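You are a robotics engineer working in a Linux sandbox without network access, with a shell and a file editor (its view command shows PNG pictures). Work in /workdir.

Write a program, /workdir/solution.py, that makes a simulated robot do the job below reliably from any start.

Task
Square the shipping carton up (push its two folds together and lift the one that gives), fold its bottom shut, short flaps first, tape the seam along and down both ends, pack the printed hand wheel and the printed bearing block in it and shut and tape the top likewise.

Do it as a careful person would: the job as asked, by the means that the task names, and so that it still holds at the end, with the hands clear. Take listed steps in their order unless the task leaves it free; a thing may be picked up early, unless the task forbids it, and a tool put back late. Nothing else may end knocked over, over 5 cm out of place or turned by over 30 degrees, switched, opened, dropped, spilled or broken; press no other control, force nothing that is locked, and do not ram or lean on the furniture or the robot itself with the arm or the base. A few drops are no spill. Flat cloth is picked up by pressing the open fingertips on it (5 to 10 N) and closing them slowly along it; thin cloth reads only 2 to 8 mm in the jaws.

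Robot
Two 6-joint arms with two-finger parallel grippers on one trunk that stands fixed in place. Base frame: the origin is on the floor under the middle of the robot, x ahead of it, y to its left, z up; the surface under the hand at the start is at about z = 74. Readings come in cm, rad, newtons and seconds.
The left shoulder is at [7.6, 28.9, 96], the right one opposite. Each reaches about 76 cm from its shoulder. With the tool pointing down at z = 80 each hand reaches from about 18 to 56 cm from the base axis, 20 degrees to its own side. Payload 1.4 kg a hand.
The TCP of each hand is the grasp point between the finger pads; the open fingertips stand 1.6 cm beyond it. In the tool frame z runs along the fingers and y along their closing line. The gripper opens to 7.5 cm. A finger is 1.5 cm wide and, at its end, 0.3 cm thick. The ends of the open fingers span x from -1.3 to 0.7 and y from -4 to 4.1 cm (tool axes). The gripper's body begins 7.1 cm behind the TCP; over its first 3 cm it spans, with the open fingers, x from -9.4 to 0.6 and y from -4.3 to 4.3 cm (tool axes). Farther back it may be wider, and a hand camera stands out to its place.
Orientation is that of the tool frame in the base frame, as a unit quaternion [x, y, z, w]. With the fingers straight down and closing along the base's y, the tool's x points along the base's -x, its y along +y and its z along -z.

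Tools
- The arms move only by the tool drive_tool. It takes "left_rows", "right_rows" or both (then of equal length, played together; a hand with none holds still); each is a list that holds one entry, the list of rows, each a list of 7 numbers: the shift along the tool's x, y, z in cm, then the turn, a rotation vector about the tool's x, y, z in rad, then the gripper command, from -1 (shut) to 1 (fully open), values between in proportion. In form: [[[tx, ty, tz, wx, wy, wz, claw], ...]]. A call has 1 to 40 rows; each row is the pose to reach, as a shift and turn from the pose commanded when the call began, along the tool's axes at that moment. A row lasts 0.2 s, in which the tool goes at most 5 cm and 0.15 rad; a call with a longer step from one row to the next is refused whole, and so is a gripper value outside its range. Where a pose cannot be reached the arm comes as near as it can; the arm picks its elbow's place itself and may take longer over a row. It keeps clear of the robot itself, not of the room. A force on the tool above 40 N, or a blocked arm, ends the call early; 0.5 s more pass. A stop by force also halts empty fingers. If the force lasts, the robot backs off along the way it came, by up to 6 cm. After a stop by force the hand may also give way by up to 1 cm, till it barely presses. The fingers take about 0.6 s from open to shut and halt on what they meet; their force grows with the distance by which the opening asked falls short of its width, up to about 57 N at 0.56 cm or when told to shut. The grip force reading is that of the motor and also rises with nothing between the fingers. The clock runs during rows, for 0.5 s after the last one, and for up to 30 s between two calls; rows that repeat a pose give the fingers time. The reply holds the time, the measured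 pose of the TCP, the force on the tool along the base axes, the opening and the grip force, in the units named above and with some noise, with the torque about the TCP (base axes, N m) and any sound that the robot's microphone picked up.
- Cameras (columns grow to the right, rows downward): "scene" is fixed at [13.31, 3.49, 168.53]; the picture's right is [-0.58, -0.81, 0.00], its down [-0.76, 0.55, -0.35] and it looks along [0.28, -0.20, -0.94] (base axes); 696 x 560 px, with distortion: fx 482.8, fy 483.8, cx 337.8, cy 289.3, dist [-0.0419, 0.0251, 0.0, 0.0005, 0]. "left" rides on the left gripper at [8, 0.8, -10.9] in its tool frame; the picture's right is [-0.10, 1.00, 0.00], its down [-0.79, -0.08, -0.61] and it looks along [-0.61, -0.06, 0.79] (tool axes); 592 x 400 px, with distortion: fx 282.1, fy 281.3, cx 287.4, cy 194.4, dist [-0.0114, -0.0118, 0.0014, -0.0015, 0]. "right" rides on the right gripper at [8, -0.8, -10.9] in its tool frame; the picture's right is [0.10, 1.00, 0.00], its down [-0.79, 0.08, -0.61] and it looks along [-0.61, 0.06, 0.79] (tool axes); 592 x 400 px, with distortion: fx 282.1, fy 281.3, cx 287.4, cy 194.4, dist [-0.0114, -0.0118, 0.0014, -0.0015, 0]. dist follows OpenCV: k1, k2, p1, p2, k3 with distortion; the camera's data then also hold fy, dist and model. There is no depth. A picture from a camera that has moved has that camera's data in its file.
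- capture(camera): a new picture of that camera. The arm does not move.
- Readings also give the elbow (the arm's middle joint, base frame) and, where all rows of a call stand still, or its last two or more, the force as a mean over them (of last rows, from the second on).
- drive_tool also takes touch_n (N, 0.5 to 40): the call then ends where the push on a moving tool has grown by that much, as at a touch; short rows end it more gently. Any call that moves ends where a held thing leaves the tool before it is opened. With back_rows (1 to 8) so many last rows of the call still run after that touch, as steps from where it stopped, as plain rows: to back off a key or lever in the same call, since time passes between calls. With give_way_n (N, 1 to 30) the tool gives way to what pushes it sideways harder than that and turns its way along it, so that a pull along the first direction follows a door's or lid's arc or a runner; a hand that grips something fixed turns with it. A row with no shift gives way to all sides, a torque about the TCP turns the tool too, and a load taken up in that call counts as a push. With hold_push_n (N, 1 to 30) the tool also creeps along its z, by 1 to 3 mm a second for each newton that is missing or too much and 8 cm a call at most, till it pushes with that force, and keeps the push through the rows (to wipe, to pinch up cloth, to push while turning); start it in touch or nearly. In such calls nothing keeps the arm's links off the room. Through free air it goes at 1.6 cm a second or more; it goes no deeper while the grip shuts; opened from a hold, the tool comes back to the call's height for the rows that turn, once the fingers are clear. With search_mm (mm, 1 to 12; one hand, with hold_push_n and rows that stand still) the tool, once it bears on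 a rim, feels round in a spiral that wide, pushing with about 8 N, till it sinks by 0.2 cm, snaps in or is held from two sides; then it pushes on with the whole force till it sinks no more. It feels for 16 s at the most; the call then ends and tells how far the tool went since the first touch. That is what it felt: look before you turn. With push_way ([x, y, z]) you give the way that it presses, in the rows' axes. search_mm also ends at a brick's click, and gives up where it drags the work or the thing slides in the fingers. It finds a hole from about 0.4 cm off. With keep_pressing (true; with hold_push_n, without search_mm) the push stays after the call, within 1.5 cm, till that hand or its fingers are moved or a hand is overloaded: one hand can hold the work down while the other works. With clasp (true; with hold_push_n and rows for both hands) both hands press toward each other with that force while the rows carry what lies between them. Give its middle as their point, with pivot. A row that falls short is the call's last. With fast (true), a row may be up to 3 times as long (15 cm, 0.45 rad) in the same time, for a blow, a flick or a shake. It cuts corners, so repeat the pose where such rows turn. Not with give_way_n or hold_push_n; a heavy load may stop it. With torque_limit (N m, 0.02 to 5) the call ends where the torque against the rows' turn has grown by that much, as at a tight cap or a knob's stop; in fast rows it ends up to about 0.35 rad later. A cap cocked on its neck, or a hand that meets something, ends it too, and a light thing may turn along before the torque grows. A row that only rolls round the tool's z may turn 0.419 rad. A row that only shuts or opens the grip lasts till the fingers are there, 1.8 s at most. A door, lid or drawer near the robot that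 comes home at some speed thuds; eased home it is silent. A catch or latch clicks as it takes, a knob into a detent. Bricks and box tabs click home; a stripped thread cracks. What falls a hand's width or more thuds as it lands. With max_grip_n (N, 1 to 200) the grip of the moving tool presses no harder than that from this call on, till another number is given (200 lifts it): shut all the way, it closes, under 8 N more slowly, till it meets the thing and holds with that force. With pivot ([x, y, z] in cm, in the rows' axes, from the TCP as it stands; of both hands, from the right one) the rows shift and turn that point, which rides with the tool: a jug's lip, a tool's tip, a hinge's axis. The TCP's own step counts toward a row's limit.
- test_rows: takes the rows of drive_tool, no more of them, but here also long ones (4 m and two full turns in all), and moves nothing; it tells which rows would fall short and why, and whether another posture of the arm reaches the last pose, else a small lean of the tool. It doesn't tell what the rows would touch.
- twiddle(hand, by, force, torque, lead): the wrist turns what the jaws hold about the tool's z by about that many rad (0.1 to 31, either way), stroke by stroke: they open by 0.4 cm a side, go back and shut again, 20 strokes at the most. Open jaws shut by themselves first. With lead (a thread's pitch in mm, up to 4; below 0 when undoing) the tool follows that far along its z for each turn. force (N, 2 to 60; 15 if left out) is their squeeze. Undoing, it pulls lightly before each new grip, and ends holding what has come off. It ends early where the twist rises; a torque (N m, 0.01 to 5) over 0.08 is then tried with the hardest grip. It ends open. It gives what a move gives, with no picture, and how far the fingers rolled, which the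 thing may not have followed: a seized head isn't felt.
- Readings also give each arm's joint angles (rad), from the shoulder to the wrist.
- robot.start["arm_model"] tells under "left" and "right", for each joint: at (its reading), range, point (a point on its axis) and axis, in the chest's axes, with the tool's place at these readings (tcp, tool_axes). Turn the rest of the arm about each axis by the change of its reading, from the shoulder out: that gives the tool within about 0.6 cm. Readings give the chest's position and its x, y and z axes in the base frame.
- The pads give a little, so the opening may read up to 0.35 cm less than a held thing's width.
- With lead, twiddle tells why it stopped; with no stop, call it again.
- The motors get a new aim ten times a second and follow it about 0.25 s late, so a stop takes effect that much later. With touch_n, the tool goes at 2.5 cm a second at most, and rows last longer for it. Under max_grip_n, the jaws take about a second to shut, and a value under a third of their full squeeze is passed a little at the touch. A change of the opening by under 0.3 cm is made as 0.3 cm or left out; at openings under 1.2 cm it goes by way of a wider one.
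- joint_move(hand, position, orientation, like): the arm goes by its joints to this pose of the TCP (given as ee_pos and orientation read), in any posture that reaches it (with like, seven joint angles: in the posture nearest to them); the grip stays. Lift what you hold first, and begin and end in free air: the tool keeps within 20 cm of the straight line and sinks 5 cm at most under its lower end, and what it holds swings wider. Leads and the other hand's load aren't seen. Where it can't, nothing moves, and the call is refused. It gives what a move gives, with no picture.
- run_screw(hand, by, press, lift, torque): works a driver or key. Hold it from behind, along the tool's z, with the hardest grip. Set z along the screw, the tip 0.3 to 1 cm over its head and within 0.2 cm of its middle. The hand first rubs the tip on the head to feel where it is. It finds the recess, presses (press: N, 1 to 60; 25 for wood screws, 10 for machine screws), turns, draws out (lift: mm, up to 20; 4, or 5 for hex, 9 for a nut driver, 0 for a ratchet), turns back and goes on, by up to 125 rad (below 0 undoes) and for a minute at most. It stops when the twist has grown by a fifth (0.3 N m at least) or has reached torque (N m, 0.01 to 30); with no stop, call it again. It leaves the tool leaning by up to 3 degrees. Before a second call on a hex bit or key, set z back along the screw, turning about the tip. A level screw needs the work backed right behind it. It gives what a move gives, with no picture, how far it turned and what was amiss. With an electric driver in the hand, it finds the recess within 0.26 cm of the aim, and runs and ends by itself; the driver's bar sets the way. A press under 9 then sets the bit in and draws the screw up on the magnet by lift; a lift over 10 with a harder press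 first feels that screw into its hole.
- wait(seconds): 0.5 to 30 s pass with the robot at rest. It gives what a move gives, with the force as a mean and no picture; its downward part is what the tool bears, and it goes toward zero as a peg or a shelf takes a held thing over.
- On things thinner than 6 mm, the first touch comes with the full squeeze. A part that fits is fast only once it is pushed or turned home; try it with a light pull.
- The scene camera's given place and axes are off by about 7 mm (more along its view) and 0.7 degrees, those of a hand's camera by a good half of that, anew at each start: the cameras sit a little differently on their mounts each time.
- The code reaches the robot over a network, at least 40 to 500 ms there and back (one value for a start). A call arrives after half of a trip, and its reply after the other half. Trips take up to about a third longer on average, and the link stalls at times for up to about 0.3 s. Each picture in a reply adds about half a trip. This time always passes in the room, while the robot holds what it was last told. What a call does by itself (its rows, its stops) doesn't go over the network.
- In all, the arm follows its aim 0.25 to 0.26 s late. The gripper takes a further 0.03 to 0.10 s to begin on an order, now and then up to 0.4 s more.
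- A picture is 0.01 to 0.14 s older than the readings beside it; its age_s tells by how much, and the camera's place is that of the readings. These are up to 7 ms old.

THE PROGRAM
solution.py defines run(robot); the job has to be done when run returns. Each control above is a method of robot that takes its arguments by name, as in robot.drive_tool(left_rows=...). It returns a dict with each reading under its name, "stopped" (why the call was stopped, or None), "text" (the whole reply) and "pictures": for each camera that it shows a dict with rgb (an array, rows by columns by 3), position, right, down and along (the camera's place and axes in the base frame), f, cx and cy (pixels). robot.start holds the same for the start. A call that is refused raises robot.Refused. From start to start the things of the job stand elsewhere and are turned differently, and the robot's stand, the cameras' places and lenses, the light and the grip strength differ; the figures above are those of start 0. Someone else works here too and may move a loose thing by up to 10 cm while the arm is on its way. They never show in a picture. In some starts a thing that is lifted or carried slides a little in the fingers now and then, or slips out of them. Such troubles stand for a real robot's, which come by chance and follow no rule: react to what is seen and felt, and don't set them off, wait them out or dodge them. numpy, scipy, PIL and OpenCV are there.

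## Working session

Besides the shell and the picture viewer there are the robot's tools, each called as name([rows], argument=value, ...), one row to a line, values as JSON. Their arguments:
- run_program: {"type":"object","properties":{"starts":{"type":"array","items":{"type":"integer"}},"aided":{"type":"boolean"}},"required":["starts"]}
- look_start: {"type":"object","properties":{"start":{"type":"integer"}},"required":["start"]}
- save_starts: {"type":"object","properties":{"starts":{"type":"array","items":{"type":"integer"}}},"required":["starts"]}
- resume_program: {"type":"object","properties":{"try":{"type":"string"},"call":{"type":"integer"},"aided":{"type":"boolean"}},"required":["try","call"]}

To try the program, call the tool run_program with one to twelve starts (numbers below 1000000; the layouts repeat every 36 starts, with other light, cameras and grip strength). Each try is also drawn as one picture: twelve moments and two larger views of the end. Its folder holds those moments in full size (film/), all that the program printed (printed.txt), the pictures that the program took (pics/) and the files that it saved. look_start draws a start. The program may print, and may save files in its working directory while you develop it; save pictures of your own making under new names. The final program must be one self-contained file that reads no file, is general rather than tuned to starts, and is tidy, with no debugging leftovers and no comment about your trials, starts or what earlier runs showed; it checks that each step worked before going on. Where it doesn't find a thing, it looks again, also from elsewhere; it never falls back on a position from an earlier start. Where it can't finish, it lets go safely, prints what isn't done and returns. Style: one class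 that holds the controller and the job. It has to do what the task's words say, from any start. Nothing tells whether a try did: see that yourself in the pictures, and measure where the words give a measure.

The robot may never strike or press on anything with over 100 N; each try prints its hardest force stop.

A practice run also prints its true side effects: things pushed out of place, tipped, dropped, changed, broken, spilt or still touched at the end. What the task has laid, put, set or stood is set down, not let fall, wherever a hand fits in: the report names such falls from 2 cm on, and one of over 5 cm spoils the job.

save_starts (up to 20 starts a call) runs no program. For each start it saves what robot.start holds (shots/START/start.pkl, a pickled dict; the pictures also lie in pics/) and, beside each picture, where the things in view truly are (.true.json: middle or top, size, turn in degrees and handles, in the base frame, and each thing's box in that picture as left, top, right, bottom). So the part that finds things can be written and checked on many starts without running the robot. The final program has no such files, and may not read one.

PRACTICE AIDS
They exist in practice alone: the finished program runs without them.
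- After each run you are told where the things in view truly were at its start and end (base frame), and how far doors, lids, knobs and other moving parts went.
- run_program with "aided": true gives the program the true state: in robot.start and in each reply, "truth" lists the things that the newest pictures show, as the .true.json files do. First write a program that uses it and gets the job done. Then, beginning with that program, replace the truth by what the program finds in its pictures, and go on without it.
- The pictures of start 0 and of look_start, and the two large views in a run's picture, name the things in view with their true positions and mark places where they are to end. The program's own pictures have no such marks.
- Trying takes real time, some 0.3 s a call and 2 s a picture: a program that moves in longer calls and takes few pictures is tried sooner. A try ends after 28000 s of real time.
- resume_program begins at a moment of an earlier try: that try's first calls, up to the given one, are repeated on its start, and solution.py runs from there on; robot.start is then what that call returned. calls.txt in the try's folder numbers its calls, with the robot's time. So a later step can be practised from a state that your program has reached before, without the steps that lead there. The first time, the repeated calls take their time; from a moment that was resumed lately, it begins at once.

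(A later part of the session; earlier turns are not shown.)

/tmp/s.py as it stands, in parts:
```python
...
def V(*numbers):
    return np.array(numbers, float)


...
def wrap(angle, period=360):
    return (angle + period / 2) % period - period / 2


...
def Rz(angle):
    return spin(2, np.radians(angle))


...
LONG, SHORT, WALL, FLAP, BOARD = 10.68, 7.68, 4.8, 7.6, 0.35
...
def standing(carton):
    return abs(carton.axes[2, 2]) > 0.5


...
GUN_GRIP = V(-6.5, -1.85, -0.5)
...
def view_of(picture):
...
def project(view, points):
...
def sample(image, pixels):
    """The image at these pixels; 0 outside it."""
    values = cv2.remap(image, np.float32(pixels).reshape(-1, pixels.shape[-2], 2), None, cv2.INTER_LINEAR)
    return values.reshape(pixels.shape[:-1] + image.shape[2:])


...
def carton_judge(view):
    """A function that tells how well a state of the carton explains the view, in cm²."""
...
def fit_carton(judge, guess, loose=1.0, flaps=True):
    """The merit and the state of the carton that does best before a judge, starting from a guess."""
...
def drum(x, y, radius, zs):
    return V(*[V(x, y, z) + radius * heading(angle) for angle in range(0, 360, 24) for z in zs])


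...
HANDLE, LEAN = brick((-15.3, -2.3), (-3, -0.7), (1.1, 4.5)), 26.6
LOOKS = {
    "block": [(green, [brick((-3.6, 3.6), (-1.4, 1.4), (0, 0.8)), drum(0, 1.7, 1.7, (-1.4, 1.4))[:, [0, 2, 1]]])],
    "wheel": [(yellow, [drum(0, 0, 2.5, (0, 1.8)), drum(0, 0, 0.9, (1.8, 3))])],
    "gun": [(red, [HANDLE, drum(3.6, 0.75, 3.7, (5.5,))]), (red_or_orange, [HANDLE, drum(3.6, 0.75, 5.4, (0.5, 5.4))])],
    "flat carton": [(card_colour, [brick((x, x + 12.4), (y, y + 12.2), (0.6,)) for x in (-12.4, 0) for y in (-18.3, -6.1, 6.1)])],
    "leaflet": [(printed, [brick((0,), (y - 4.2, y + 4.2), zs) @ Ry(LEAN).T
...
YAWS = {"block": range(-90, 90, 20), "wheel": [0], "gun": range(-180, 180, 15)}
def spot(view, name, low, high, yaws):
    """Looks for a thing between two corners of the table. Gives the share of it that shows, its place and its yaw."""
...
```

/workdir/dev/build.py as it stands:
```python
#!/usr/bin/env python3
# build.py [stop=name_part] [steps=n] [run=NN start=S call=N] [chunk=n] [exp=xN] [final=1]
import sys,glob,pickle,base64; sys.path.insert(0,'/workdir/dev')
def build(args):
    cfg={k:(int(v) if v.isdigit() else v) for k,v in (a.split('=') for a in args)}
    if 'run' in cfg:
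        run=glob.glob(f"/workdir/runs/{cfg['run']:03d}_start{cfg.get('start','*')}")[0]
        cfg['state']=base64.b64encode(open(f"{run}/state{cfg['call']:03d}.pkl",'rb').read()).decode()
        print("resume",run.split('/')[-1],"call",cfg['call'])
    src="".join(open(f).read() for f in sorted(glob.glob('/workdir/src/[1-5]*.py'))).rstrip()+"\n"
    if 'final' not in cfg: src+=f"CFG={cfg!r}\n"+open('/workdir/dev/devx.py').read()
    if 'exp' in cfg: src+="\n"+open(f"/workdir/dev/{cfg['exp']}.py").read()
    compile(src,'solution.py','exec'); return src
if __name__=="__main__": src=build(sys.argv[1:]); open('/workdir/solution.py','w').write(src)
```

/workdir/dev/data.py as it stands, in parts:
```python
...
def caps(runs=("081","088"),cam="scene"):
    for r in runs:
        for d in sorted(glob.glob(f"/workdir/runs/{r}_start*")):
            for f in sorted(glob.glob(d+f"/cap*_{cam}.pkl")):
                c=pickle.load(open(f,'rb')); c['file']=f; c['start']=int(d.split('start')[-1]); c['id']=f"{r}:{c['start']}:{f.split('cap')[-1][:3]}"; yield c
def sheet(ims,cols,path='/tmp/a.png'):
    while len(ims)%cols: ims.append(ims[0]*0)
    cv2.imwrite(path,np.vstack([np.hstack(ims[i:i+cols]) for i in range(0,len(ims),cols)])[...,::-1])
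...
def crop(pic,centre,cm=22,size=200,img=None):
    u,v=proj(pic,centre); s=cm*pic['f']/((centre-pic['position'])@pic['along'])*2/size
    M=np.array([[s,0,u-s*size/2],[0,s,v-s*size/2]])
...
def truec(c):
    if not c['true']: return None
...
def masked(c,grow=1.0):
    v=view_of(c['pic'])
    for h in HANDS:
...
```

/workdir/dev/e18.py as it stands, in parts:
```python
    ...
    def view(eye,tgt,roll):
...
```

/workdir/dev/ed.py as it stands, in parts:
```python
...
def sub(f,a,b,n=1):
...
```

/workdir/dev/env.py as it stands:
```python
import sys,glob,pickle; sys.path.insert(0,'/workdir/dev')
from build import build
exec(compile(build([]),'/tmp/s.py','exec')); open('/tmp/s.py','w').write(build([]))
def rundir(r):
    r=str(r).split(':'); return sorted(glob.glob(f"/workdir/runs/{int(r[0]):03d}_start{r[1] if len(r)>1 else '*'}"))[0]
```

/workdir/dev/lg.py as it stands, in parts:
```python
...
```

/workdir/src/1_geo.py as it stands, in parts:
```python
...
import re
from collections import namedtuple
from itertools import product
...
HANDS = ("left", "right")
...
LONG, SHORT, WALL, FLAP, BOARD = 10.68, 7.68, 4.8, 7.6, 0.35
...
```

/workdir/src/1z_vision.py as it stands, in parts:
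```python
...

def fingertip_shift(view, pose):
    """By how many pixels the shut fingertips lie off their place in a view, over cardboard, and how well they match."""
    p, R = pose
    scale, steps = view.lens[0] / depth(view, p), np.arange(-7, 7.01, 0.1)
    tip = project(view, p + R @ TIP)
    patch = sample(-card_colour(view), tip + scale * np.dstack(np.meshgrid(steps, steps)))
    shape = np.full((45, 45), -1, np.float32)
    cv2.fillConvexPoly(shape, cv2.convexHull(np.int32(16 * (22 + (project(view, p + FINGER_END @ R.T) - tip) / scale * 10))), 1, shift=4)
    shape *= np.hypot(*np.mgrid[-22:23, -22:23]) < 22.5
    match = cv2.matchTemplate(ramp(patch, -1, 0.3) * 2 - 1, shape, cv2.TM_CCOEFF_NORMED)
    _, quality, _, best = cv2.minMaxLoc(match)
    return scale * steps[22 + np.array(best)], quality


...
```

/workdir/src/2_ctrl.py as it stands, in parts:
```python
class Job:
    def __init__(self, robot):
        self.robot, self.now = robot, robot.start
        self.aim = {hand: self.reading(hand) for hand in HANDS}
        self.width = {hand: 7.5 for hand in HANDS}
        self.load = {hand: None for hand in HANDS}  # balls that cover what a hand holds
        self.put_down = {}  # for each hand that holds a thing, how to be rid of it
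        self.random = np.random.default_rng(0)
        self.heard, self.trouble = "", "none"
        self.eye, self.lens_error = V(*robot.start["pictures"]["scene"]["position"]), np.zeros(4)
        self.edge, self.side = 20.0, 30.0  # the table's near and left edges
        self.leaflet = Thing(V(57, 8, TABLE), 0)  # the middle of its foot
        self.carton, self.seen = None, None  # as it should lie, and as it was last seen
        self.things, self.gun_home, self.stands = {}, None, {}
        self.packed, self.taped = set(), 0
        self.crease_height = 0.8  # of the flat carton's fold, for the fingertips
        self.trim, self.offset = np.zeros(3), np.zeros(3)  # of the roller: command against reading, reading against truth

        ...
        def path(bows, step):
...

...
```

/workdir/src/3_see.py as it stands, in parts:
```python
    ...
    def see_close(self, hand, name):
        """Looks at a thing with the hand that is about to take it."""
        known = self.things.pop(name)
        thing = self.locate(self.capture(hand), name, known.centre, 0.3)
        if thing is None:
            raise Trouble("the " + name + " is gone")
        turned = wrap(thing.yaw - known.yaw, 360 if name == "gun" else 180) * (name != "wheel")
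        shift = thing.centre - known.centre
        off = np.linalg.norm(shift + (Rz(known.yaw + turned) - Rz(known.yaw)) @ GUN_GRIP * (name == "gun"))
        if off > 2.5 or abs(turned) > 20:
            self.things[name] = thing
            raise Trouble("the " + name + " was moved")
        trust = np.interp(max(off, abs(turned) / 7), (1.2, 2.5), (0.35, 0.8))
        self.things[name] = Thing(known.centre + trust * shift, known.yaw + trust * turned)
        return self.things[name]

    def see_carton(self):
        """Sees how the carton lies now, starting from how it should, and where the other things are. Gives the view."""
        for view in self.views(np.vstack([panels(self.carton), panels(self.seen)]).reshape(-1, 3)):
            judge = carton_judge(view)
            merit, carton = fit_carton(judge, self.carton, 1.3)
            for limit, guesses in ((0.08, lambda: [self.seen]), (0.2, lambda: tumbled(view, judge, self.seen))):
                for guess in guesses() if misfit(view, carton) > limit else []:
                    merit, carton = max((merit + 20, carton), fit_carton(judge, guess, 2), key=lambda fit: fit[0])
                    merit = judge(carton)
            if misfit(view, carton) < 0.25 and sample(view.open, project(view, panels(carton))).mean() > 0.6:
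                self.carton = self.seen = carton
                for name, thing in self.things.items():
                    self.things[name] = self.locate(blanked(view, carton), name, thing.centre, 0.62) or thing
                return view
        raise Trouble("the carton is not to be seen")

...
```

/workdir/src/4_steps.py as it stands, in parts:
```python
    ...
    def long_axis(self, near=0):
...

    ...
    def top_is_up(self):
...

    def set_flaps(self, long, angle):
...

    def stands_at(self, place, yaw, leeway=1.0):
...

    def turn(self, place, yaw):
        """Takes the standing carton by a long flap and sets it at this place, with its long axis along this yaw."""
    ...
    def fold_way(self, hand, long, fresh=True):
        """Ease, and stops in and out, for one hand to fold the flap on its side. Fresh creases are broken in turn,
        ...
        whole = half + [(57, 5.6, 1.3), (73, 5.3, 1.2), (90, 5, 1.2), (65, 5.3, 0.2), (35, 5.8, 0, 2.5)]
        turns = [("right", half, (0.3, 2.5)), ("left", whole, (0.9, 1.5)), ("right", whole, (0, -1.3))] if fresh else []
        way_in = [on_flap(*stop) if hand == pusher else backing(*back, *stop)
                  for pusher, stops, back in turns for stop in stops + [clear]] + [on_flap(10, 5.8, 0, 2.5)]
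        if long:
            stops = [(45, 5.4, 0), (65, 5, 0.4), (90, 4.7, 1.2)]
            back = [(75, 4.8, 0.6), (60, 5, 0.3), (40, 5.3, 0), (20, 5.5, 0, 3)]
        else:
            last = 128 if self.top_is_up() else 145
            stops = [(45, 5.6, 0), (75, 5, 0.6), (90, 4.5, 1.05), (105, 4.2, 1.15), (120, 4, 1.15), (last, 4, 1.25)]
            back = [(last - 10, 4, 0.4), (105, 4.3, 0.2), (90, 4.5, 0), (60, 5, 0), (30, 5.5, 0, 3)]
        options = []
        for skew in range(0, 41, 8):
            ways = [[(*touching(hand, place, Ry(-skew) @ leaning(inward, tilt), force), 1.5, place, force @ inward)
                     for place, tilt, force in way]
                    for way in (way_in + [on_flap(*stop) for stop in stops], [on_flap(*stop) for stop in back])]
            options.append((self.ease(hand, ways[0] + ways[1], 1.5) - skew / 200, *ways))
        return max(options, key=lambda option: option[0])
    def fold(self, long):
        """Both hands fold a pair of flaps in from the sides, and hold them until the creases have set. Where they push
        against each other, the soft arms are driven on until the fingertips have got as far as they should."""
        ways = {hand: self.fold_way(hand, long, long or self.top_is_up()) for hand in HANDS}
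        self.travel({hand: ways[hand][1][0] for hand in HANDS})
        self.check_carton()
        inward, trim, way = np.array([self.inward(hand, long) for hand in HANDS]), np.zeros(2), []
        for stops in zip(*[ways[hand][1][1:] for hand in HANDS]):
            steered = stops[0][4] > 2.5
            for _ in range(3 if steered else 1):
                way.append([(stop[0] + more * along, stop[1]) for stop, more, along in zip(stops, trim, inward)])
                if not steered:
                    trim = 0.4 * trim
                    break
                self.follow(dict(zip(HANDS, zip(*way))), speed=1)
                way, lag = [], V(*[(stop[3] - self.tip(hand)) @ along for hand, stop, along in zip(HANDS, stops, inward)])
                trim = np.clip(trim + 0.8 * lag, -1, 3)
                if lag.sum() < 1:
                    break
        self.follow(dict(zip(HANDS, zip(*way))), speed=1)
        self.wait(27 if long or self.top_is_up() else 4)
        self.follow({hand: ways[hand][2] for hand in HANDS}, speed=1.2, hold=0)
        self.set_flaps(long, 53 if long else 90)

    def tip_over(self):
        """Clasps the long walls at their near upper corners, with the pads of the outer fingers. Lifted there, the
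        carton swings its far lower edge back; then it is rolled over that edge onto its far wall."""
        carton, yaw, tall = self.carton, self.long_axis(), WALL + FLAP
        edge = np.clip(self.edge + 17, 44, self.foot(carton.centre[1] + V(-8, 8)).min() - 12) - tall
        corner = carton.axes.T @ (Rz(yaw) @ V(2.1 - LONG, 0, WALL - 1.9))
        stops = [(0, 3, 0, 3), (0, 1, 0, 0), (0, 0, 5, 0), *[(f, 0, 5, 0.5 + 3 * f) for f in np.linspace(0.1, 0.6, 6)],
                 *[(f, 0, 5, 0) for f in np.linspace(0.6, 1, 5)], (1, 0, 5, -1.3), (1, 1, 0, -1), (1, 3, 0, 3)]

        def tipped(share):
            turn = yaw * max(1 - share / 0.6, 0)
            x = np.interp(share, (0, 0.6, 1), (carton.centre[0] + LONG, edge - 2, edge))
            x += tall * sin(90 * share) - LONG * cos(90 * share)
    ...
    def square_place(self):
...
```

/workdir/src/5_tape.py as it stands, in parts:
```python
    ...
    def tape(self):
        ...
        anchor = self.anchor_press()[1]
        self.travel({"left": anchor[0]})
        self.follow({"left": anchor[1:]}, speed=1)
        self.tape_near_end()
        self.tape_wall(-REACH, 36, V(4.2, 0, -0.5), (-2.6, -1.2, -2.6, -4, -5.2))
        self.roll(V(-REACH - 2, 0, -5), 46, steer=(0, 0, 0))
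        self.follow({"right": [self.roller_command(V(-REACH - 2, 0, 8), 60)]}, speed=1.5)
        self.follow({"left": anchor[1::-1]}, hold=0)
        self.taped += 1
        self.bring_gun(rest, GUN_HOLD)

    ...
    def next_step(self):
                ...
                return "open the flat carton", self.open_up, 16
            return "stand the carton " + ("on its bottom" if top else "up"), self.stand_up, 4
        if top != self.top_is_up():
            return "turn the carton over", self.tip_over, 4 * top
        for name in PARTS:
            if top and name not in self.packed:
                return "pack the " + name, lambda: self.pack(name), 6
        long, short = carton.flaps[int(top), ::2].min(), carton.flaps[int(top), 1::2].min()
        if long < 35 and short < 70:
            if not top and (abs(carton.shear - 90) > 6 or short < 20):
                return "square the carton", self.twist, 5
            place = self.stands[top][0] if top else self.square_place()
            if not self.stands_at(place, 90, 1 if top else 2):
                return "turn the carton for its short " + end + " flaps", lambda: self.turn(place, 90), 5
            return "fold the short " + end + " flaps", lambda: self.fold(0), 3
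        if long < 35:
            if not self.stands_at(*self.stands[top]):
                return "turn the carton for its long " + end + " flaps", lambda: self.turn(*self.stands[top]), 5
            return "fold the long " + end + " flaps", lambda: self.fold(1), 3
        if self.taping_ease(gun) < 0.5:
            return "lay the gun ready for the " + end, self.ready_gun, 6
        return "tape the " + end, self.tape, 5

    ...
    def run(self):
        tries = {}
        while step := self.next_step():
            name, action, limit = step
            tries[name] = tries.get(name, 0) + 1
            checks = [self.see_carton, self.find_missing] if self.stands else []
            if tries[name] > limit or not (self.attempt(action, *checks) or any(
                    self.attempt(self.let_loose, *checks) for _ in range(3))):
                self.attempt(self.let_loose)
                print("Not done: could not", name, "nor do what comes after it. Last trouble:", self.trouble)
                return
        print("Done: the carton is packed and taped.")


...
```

View /tmp/a.png

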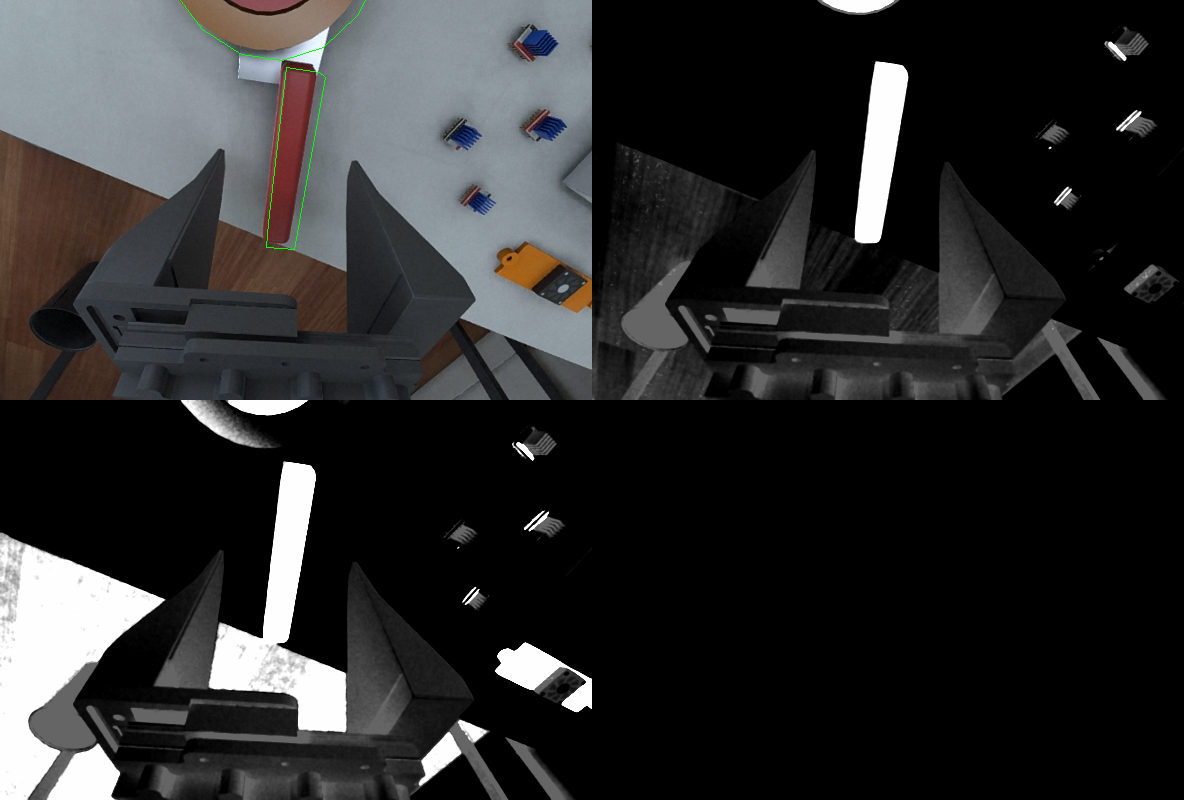

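```bash
cd /workdir; python3 dev/lg.py 89:1 16 16 | cut -c1-220; for s in 27 7; do python3 dev/lg.py 89:$s 0 99 | grep -A22 "STEP.*fold the short top" | cut -c1-220 | sed -n '8,20p'; done
```

```text
# STEP 16 fold the short top flaps call 285
[286] l20 [39.5 11.2 87.7] F[0.2 0.6 0] w1.54 r20 [39.2 -17.1 90.9] F[1.2 0.7 0.4] w1.5  | [40 -3.4 79] +t y90 sh=89 90 90 90 90|0 0 0 -2
[288] l6 [39.5 8.9 87.9] F[-1.8 2.4 0.2] w1.54 r6 [39.4 -13.1 91] F[2.1 -3.5 0.2] w1.5  | [39.9 -3 79] +t y89 sh=89 90 90 90 90|0 8 0 15
[289] l3 [39.5 8.8 87.9] F[1.6 3.2 0.6] w1.54 r3 [39.4 -12 90.7] F[1.5 -4.1 1] w1.5  | [39.9 -2.9 79] +t y89 sh=89 90 90 90 90|0 8 0 24
[290] l3 [39.6 8.9 88] F[0.5 3 1.1] w1.54 r3 [39.3 -10.7 90] F[-1 -3.2 3.1] w1.5  | [39.9 -2.9 79] +t y89 sh=89 90 90 90 90|0 8 0 35
[291] l19 [39.3 7.8 91.1] F[-1.8 4.4 0.7] w1.54 r19 [39.4 -13.5 87.1] F[-0.5 -3.1 0.7] w1.5  | [39.8 -2.8 79] +t y89 sh=89 90 90 90 90|0 14 0 24
[292] l3 [39.4 6.5 90.7] F[-1.9 4.4 1.8] w1.54 r3 [39.4 -13.7 87.2] F[-0.9 -2.3 0.4] w1.5  | [39.9 -2.9 79] +t y88 sh=89 90 90 90 90|0 25 0 24
[293] l3 [39.4 5.1 90] F[-4.9 3.2 2.5] w1.54 r3 [39.4 -13.9 87.4] F[-2 -0.9 0] w1.5  | [39.9 -2.9 79] +t y88 sh=89 90 90 90 90|0 38 0 20
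[294] l33 [39.6 8.8 84.5] F[-1.1 1.2 -0.6] w1.54 r33 [39.3 -12.8 91.2] F[2.3 -1.4 1.4] w1.5  | [39.8 -3.6 79] +t y88 sh=89 90 90 90 90|0 40 0 21
[295] l2 [39.6 8.9 84.6] F[-1.4 0.4 0] w1.54 r2 [39.2 -12.1 90.9] F[-1.3 -2 1.1] w1.5  | [39.7 -3.5 79] +t y88 sh=89 90 90 90 90|0 40 0 26
[296] l3 [39.5 9.4 84.6] F[-0.1 0 0.4] w1.54 r3 [39.2 -10.8 90.3] F[-1 -0.5 4.4] w1.5  | [39.7 -3.5 79] +t y88 sh=89 90 90 90 90|0 40 0 36
[297] l40 [39.4 4.3 84.9] F[-1.2 -2.6 5.7] w1.54 r40 [39.2 -10.3 84.7] F[-2.6 0.7 3.8] w1.5  | [39.8 -3.4 79] +t y88 sh=89 90 90 90 90|0 101 0 93
[298] l4 [39.1 5.7 83.3] F[-1 -4.5 4.6] w1.54 r4 [39 -11.7 83.2] F[0.1 3.9 4.9] w1.5  | [39.8 -3.4 79] +t y88 sh=89 90 90 90 90|0 142 0 122
[299] wait t=816.9  | [39.8 -3.4 79] +t y88 sh=89 90 90 90 90|0 147 0 125
[300] l14 [39.5 9 91.6] F[2.7 0 -1.1] w1.54 r14 [39.3 -14.4 91.3] F[-2.3 0.9 -1.2] w1.5  | [39.8 -3.3 79] +t y88 sh=89 90 90 90 90|0 89 0 75
[301] l12 [46.5 19.1 86.1] F[0.2 0.8 0.4] w1.54
cap  | [39.8 -3.4 79] +t y88 sh=89 90 90 90 90|0 89 0 75
# SEEN c=[39.2 -2.9 79.7] up=+t yaw=88 tilsh=89 fl=84 91 91 90|-1 87 1 78 mis0.02 ERR [-0.6 0.4] 0 sh0
[305] l3 [45.5 5.8 90] F[0.6 3.2 2.9] w1.48 r3 [45.9 -13.3 86.8] F[-1.8 -2.2 -0.4] w1.51  | [46 -2.4 79.1] +t y87 tilt=1 sh=90 90 90 89 90|-1 42 -1 25
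[306] l33 [45.8 9.3 84.3] F[-3.8 2.3 0.8] w1.48 r33 [45.5 -12.3 91] F[5.3 -1.1 0] w1.51  | [46 -3.8 79.1] +t y88 tilt=1 sh=90 90 90 89 90|-1 39 -1 28
[307] l2 [45.8 9.3 84.5] F[1.1 1 0.3] w1.48 r2 [45.5 -11.6 90.6] F[-0.7 -3.1 2.3] w1.51  | [46 -3.7 79.1] +t y88 tilt=1 sh=90 90 90 89 90|-1 39 -1 34
[308] l3 [45.9 9.7 84.6] F[0.9 0 0] w1.48 r3 [45.5 -10.4 90] F[0 -1.2 3.2] w1.51  | [46 -3.6 79.1] +t y87 tilt=1 sh=90 90 90 89 90|-1 39 -1 44
[309] l40 [45.5 4.8 84.9] F[1.2 -3 4.8] w1.48 r40 [45.7 -9.3 84.5] F[-2.1 2.5 5] w1.51  | [45.9 -3.4 79.1] +t y87 tilt=1 sh=90 90 90 89 90|-1 96 -1 104
[310] l4 [45.5 6.4 83.3] F[-2.6 -2.2 4.4] w1.48 r4 [45.7 -10.9 82.8] F[-3.9 2 3.4] w1.51  | [45.9 -3.4 79.1] +t y87 tilt=1 sh=90 90 90 89 90|-1 133 -1 136
[311] wait t=836.3  | [45.9 -3.4 79.1] +t y87 tilt=1 sh=90 90 90 89 90|-1 136 -1 137
[312] l13 [45.8 9.3 91.5] F[3.3 -1.3 -0.2] w1.48 r13 [45.4 -13.8 91.1] F[2.9 -1.4 1.2] w1.51  | [46 -3.4 79.1] +t y87 tilt=1 sh=90 90 90 89 90|-1 82 -1 83
[313] l13 [46.5 19 98] F[-0.6 0.3 -1.1] w1.48
# SEEN c=[45.5 -3.3 79.8] up=+t yaw=88 tilsh=91 fl=84 83 90 98|-2 79 -0 81 mis0.02 ERR [-0.5 0.1] 1 sh0
# STEP 17 turn the carton for its long top flaps call 314
[315] r20 [29.6 -47.6 95.1] F[0.2 -0.6 -1.5] w1.51  | [46 -3.4 79.1] +t y87 tilt=1 sh=90 - 90 - -|-1 82 -1 83
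[316] l12 [37.9 1.1 95.5] F[0 0.3 0.2] w4.9  | [46 -3.4 79.1] +t y87 tilt=1 sh=90 90 90 89 90|-1 82 -1 83
[315] l3 [43.8 3.2 89.1] F[-2.3 3.8 2.5] w1.49 r3 [43.1 -15.8 86.5] F[-0.7 -1.2 1.2] w1.55  | [43.2 -4.8 79] +t y86 sh=88 90 90 90 91|0 40 1 22
[316] l33 [44 6.7 83.6] F[-0.5 2.2 -0.2] w1.49 r33 [43 -14.8 90.6] F[-0.9 -1 -0.9] w1.55  | [43.1 -5.2 79] +t y85 sh=88 90 90 90 90|0 46 1 19
[317] l2 [44 6.9 83.8] F[2.7 0.1 -1.2] w1.49 r2 [43 -14.1 90.2] F[-0.2 -1.1 0.9] w1.55  | [43.1 -5.1 79] +t y85 sh=88 90 90 90 90|0 46 1 25
[318] l3 [44.1 7.4 83.8] F[0.5 -0.1 -0.5] w1.49 r3 [43.1 -12.8 89.5] F[-2.6 -2 3.1] w1.52  | [43.1 -5.1 79] +t y85 sh=88 90 90 90 90|0 46 1 38
[319] l40 [43.6 2.5 84] F[-0.2 -3.7 4.6] w1.49 r40 [43.1 -12.2 83.9] F[-2.7 1.7 5.5] w1.52  | [43.2 -5.1 79] +t y85 sh=88 90 90 90 90|0 125 1 116
[320] l4 [43.6 3.6 82.6] F[0.3 -5.7 8] w1.49 r4 [42.9 -13.5 82.5] F[-0.5 3.1 3.4] w1.55  | [43.2 -5.1 79] +t y85 sh=88 90 90 90 90|0 158 1 150
[321] wait t=865.3  | [43.2 -5.1 79] +t y85 sh=88 90 90 90 90|0 158 1 154
[322] l13 [44.1 7 90.7] F[-1 1.1 0] w1.49 r13 [43 -16.5 90.7] F[-0.7 0.6 -1.7] w1.55  | [43.2 -5.1 79] +t y85 sh=88 90 90 90 90|0 96 1 94
[323] l15 [48 30 98] F[3.1 0.3 1.1] w1.49
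# SEEN c=[43.5 -4.8 79] up=+t yaw=85 tilsh=88 fl=90 89 94 91|-1 94 2 95 mis0.03 ERR [0.3 0.3] 0 sh-0
# STEP 18 turn the carton for its long top flaps call 324
[325] r19 [30.1 -48 97] F[0.7 -1 -1.1] w1.55  | [43.1 -5.1 79] +t y85 sh=88 - 90 - -|0 96 1 94
[326] l15 [36.2 -0.1 94.6] F[-2.5 1.7 0] w4.88  | [43.1 -5.1 79] +t y85 sh=88 90 90 90 90|0 96 1 94
```

```bash
cd /workdir; cat > /tmp/t1.py <<'E'
exec(open('/workdir/dev/data.py').read())
for c in caps(("081","088","089"),"right"):
    t=c['truth'].get('red tape gun')
    if not t or 'gun' in c['things'] and c['id'][:3]=='089' or not ('gun' in c['tag'] or 'tape' in c['tag']): continue
    v=view_of(c['pic']); near=V(*t['centre'])
    out=[]
    for L in ([(red,[HANDLE,drum(3.6,0.75,3.7,(5.5,))]), (red_or_orange, [HANDLE, drum(3.6, 0.75, 5.4, (0.5, 5.4))])],[(red,[HANDLE,drum(3.6,0.75,3.7,(5.5,))])]):
        LOOKS['gun']=L
        s,p,y=spot(v,'gun',near-12,near+12,YAWS['gun']); e=(p+Rz(y)@GUN_GRIP-near-Rz(t['yaw'])@GUN_GRIP)@Rz(t['yaw'])
        out.append(f"{s:.2f} {e[0]:.1f} {e[1]:.1f} {wrap(y-t['yaw']):.0f}")
    print(c['id'],c['tag'][:12],' | '.join(out))
E
python3 /tmp/t1.py | awk 'NR%2==0' | head -50
cat > /tmp/t2.py <<'E'
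exec(open('/workdir/dev/data.py').read())
ims=[]
for c in caps(("081","088","089")):
    t=truec(c)
    if t is None or not c['tag'].startswith('tape') or not standing(t) or c['load']['right'] is not None: continue
    up=int(t.axes[2,2]>0)
    if t.flaps[up,0]<80: continue
    im,f=crop(c['pic'],t.centre+4*Z,16,240); ims.append(im); print(c['id'],end=' ')
sheet(ims[-15:],5)
E
python3 /tmp/t2.py
```

```text
081:0:148 tape 0.17 1.3 -0.3 1 | 0.47 -0.1 -0.3 1
081:0:405 put gun back 0.89 -0.3 -0.2 1 | 0.93 -0.4 -0.2 1
081:27:148 tape 0.36 -0.4 -0.2 0 | 0.48 -0.5 -0.3 0
081:33:134 tape 0.34 -0.3 0.6 1 | 0.56 -0.4 0.6 1
081:33:386 put gun back 0.76 -0.6 0.4 1 | 0.82 -0.6 0.4 1
081:7:169 tape 0.34 -1.2 -1.0 4 | 0.55 -1.2 -1.0 4
088:11:133 tape 0.24 0.4 0.6 3 | 0.46 0.4 0.6 2
088:12:141 tape 0.37 -0.6 0.3 2 | 0.11 3.4 0.7 7
088:12:410 put gun back 0.71 -0.2 -0.4 2 | 0.73 -0.2 -0.4 2
088:17:144 tape 0.39 0.5 0.5 4 | 0.41 0.5 0.5 3
088:17:412 put gun back 0.75 -0.5 -0.6 3 | 0.82 -0.6 -0.6 3
088:2:144 tape 0.39 -0.2 -0.3 -1 | 0.55 -0.3 -0.3 -2
088:20:147 ready gun 0.84 0.3 -0.3 3 | 0.91 0.2 -0.3 3
088:20:344 tape 0.51 -0.5 -0.4 3 | 0.13 3.5 0.2 7
088:27:144 ready gun 0.83 0.2 -0.3 0 | 0.90 0.1 -0.3 1
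089:1:132 lay the gun  0.68 -0.1 0.5 1 | 0.74 -0.3 0.5 1
089:27:144 lay the gun  0.83 0.4 -0.3 0 | 0.89 0.1 -0.3 1
089:27:355 lay the gun  0.83 0.1 -0.3 1 | 0.88 -0.0 -0.3 1
089:27:455 put the tape 0.83 0.1 -0.3 1 | 0.90 0.1 -0.4 1
089:3:149 tape the bot 0.23 0.5 0.5 -0 | 0.46 0.4 0.5 -1
089:3:159 tape the bot 0.21 0.6 0.6 0 | 0.44 0.5 0.6 -1
089:3:169 tape the bot 0.21 0.6 0.7 0 | 0.43 0.5 0.6 -1
089:7:164 tape the bot 0.73 -1.0 -1.0 4 | 0.87 -1.0 -1.0 4
081:0:228 081:0:403 081:27:230 081:33:214 081:33:384 088:12:222 088:12:408 088:17:226 088:17:410 088:2:233 088:20:239 088:20:428 089:1:219 089:27:234 089:27:453 089:7:245 089:7:446 
```

View /tmp/a.png

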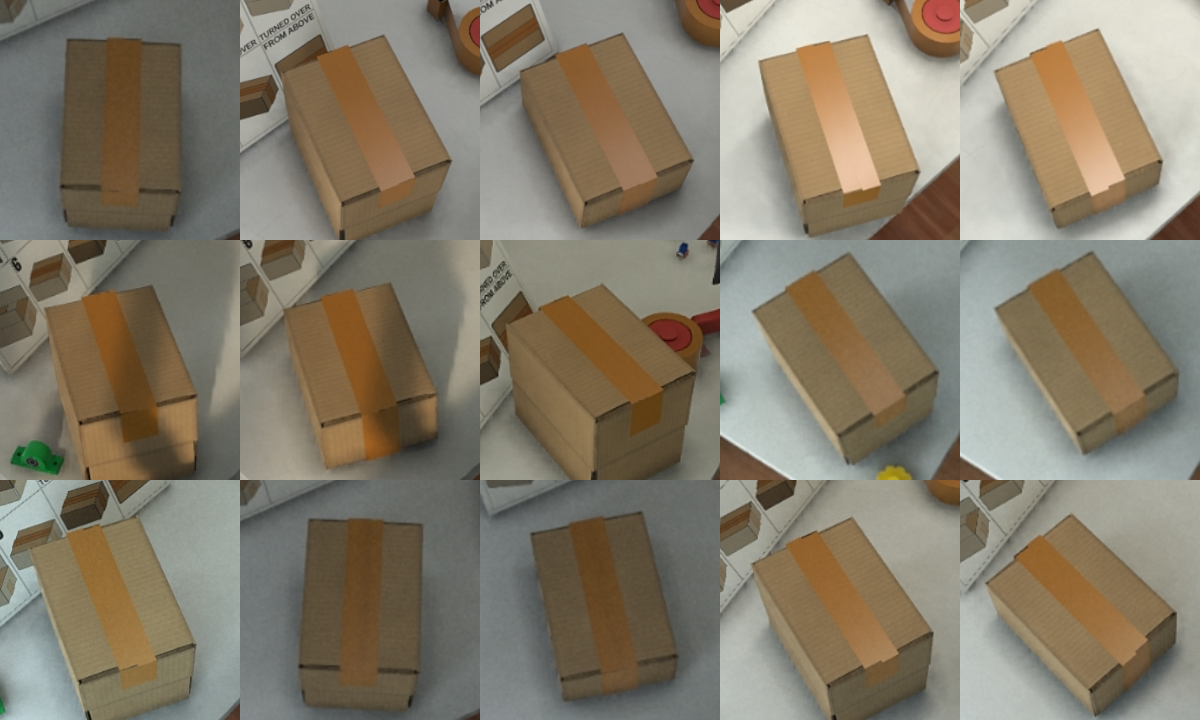

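```bash
cd /workdir; cat > /tmp/t2.py <<'E'
exec(open('/workdir/dev/data.py').read())
for c in caps(("081","088","089")):
    t=truec(c)
    if t is None or not standing(t) or c['load']['right'] is not None: continue
    up=int(t.axes[2,2]>0)
    if t.flaps[up,0]<40 or not (c['tag'].startswith('tape') or 'long' in c['tag'] and c['id'][:3]=='089'): continue
    v=masked(c); t=fit_carton(carton_judge(v),t,1)[1]
    P=t.centre+V(*product(np.arange(-9,9.1,1.5),(-5,-1,0,1,5),[0]))@t.axes.T+WALL*Z
    px=project(v,P.reshape(-1,5,3))
    r,y,b=[sample(np.float32(i),px) for i in (v.red,v.yellow,v.bright)]
    d=lambda a:a[:,1:4].mean(1)-a[:,[0,4]].mean(1)
    print(c['id'],c['tag'][:6],t.flaps[up,::2].round(),(100*d(r)).round().astype(int),(100*d(b)).round().astype(int)[::3])
E
python3 /tmp/t2.py | sed 's/  */ /g'
```

```text
081:0:228 tape [89. 92.] [18 17 15 14 13 11 10 8 6 4 2 0 -2] [-10 -6 4 15 29]
081:0:403 tape [89. 2.] [12 8 14 16 15 15 19 21 22 20 16 11 6] [ 0 -9 -20 -18 9]
081:27:230 tape [87. 92.] [18 19 18 19 18 18 17 16 16 16 16 16 13] [-11 -13 -7 -5 1]
081:33:214 tape [90. 90.] [19 19 19 18 18 17 15 14 13 12 10 9 6] [-14 -14 -6 -1 10]
081:33:384 tape [91. 92.] [ 6 6 7 9 10 12 13 14 15 16 17 18 19] [ 9 4 -2 -7 -11]
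088:12:222 tape [96. 90.] [16 15 13 12 10 8 6 3 2 0 -1 -1 -1] [-9 -2 12 23 29]
088:12:408 tape [96. 94.] [18 17 16 15 14 12 11 8 7 4 2 0 -1] [-11 -8 2 15 29]
088:17:226 tape [102. 83.] [24 23 23 22 21 20 18 16 13 9 7 10 11] [ -4 -8 -22 -31 -62]
088:17:410 tape [93. 87.] [19 20 22 23 23 24 24 24 23 21 23 22 22] [-27 -9 -2 -6 -11]
088:2:233 tape [95. 91.] [21 22 21 22 22 21 21 20 20 20 20 20 20] [-16 -19 -14 -15 -12]
088:20:239 tape [93. 89.] [20 19 21 18 17 17 16 13 14 12 11 9 9] [-15 -12 -7 0 5]
088:20:428 tape [84. 92.] [11 12 13 15 16 17 18 19 18 20 21 20 21] [ 1 -5 -10 -13 -13]
089:1:130 fold t [51. 53.] [ 2 3 4 3 3 -12 -13 -14 -14 1 2 1 2] [ -46 -68 -132 -53 -5]
089:1:219 tape t [83. 94.] [20 20 19 19 20 19 19 18 17 16 17 15 15] [-15 -15 -10 -8 -3]
089:27:142 fold t [53. 56.] [ 1 3 4 3 0 -12 -10 -13 -8 1 0 0 2] [ -49 -56 -147 -46 -27]
089:27:234 tape t [91. 87.] [19 20 18 20 18 19 19 16 16 17 16 16 14] [-15 -16 -13 -9 -2]
089:27:353 fold t [52. 53.] [ 2 5 3 3 13 -2 4 6 2 4 1 -2 -1] [ -34 -67 -180 -64 -19]
089:27:453 tape t [92. 83.] [19 19 20 20 20 18 18 18 19 18 17 17 17] [-16 -17 -12 -9 -7]
089:3:137 fold t [53. 55.] [ 0 1 2 1 -1 -17 -19 -16 -7 1 0 0 2] [ -31 -67 -114 -55 -38]
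089:3:151 tape t [54. 56.] [ 0 1 2 2 -1 -16 -17 -14 -11 1 0 0 1] [ -32 -68 -118 -64 -45]
089:3:152 tape t [53. 56.] [ 0 1 0 1 -1 -17 -17 -15 -8 2 0 0 1] [ -32 -68 -115 -64 -42]
089:3:156 tape t [55. 56.] [ 1 0 2 2 -1 -16 -17 -15 -12 1 1 -1 0] [ -31 -68 -117 -63 -44]
089:3:157 tape t [54. 57.] [ 1 1 1 2 0 -17 -17 -16 -6 2 0 0 1] [ -33 -68 -117 -65 -44]
089:3:161 tape t [54. 57.] [ -1 1 1 3 -1 -17 -17 -14 -10 1 0 -1 0] [ -31 -69 -119 -64 -43]
089:3:162 tape t [53. 56.] [ -1 1 1 1 1 -18 -16 -14 -8 2 1 0 1] [ -31 -67 -116 -65 -45]
089:3:166 tape t [54. 56.] [ 0 0 2 1 0 -15 -18 -14 -9 0 -1 -1 1] [ -32 -69 -118 -63 -44]
089:3:167 tape t [54. 56.] [ 0 0 0 1 -1 -16 -17 -14 -13 1 0 -1 1] [ -31 -67 -118 -64 -44]
089:3:171 tape t [54. 56.] [ 0 2 2 1 0 -16 -14 -14 -11 1 1 -1 1] [ -32 -67 -116 -64 -45]
089:3:172 tape t [54. 55.] [ 0 1 2 2 -2 -16 -19 -14 -11 0 1 -1 1] [ -31 -68 -115 -63 -43]
089:7:152 fold t [52. 55.] [ 0 2 1 0 0 -7 -13 -8 -9 1 0 0 4] [-16 -30 -87 -23 -8]
089:7:245 tape t [88. 90.] [20 20 19 18 18 18 16 16 14 13 11 9 8] [-16 -12 -7 0 12]
089:7:363 fold t [52. 55.] [-1 1 2 2 0 1 3 4 0 2 1 0 3] [ -19 -41 -134 -38 -17]
089:7:446 tape t [90. 92.] [20 20 20 19 19 18 18 17 16 14 14 12 9] [-14 -14 -9 -4 8]
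```

```bash
cd /workdir; cat > /tmp/e.py <<'E'
import sys; sys.path.insert(0,'/workdir/dev')
from ed import *
sub('src/3_see.py','known.centre, 0.3)\n        if thing is None:','known.centre, 0.12 if name == "gun" else 0.3)\n        if thing is None:')
sub('src/1z_vision.py','def fingertip_shift(','''def tape_shows(view, carton):
    """Tells whether the upper seam is redder than the flaps beside it, or shinier, all along."""
    points = carton.centre + WALL * Z + V(*product(np.arange(-9, 10, 1.5), (-5, -1, 0, 1, 5), [0])) @ carton.axes.T
    pixels, stripe = project(view, points.reshape(-1, 5, 3)), V(-3, 2, 2, 2, -3) / 6
    redder, brighter = (sample(np.float32(tint), pixels) @ stripe for tint in (view.red, view.bright))
    return np.mean(redder + 0.4 * np.maximum(brighter, 0) > 0.05) > 0.8


def fingertip_shift(''')
sub('src/3_see.py','''                self.carton = self.seen = carton
''','''                self.carton = self.seen = carton
                if self.rolled:
                    self.taped, self.rolled = self.taped + bool(not standing(carton) or tape_shows(view, carton)), False
''')
sub('src/2_ctrl.py','self.packed, self.taped = set(), 0','self.packed, self.taped, self.rolled = set(), 0, False  # rolled: taped, but not yet seen to be\n        self.tries = Counter()')
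sub('src/1_geo.py','import namedtuple','import Counter, namedtuple')
sub('src/5_tape.py','        self.taped += 1\n','        self.rolled = True\n')
sub('src/5_tape.py','''        tries = {}
        while step''','''        while step''')
sub('src/5_tape.py','tries[name] = tries.get(name, 0) + 1','self.tries[name] += 1')
sub('src/5_tape.py','if tries[name] > limit','if self.tries[name] > limit')
sub('src/5_tape.py','''        if long < 35 and short < 70:
            if not top and (abs(carton.shear - 90) > 6 or short < 20):
                return "square the carton", self.twist, 5
            place = self.stands[top][0] if top else self.square_place()
            if not self.stands_at(place, 90, 1 if top else 2):
                return "turn the carton for its short " + end + " flaps", lambda: self.turn(place, 90), 5
            return "fold the short " + end + " flaps", lambda: self.fold(0), 3
        if long < 35:
            if not self.stands_at(*self.stands[top]):
                return "turn the carton for its long " + end + " flaps", lambda: self.turn(*self.stands[top]), 5
            return "fold the long " + end + " flaps", lambda: self.fold(1), 3
''','''        shorts, longs = (f"fold the {kind} {end} flaps" for kind in ("short", "long"))
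        place = self.stands[top][0] if top else self.square_place()
        across = self.stands_at(place, 90, 1 if top else 2)
        flat = 80 + 6 * across + 5 * self.tries[longs] - 3 * max(self.tries[shorts] - 1, 0)  # else the long flaps jam
        if long < 35 and short < flat:
            if not top and short < 60 and (abs(carton.shear - 90) > 6 or short < 20):
                return "square the carton", self.twist, 5
            if not across:
                return f"turn the carton for its short {end} flaps", lambda: self.turn(place, 90), 7
            return shorts, lambda: self.fold(0), 7
        if long < 35:
            if not self.stands_at(*self.stands[top]):
                return f"turn the carton for its long {end} flaps", lambda: self.turn(*self.stands[top]), 9
            return longs, lambda: self.fold(1), 4
''')
sub('src/4_steps.py','''            last = 128 if self.top_is_up() else 145
''','''            sprung = self.carton.flaps[int(self.top_is_up()), 1 if inward @ self.carton.axes[:, 0] < 0 else 3]
            last = (134 if self.top_is_up() else 145) + (sprung > 60) * np.clip(1.6 * (92 - sprung), -10, 20)
''')
sub('src/4_steps.py','''        ways = {hand: self.fold_way(hand, long, long or self.top_is_up()) for hand in HANDS}
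''','''        fresh = self.carton.flaps[int(self.top_is_up()), 1 - long::2].min() < 20
        ways = {hand: self.fold_way(hand, long, fresh or long) for hand in HANDS}
''')
sub('src/4_steps.py','''        carton, yaw, tall = self.carton, self.long_axis(), WALL + FLAP
''','''        self.set_flaps(0, 90)
        self.set_flaps(1, 90)
        carton, yaw, tall = self.carton, self.long_axis(), WALL + FLAP
''')
E
python3 /tmp/e.py; for s in 1 3 27 7; do python3 dev/lg.py 89:$s 0 99 n r | grep -A1 -E "STEP.*(square|short bottom)" | grep SEEN | cut -c1-120; done; python3 dev/build.py
```

```text
# SEEN c=[42.9 -7.7 86.6] up=-t yaw=90 tilsh=90 fl=2 54 -4 47|0 0 0 0 mis0.09 ERR [-0.3 0.3] 0 sh1
# SEEN c=[42.8 -7.6 86.6] up=-t yaw=91 tilsh=89 fl=2 87 -6 96|0 0 0 0 mis0.09 ERR [-0.5 0.4] 0 sh0
# SEEN c=[43 -12.8 86.6] up=-t yaw=90 tilsh=91 fl=1 52 0 45|0 0 0 0 mis0.03 ERR [-0.4 0.3] 0 sh0
# SEEN c=[43.1 -12.9 86.6] up=-t yaw=90 tilsh=90 fl=1 90 1 98|0 0 0 0 mis0.03 ERR [-0.4 0.2] 0 sh-1
# SEEN c=[41.8 -6.9 86.6] up=-t yaw=91 tilsh=87 fl=-1 47 -2 57|0 0 0 0 mis0.03 ERR [-0.2 0.1] 0 sh0
# SEEN c=[41.8 -6.9 86.6] up=-t yaw=91 tilsh=88 fl=-2 90 -2 97|0 0 0 0 mis0.02 ERR [-0.3 0.1] 0 sh0
# SEEN c=[42.5 -6.4 86.6] up=-t yaw=88 tilsh=91 fl=-0 51 -1 43|0 0 0 0 mis0.03 ERR [0.3 0.3] 0 sh-1
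# SEEN c=[42.6 -6.4 86.6] up=-t yaw=88 tilsh=91 fl=0 91 -2 95|0 0 0 0 mis0.03 ERR [0.4 0.3] 0 sh-0
```

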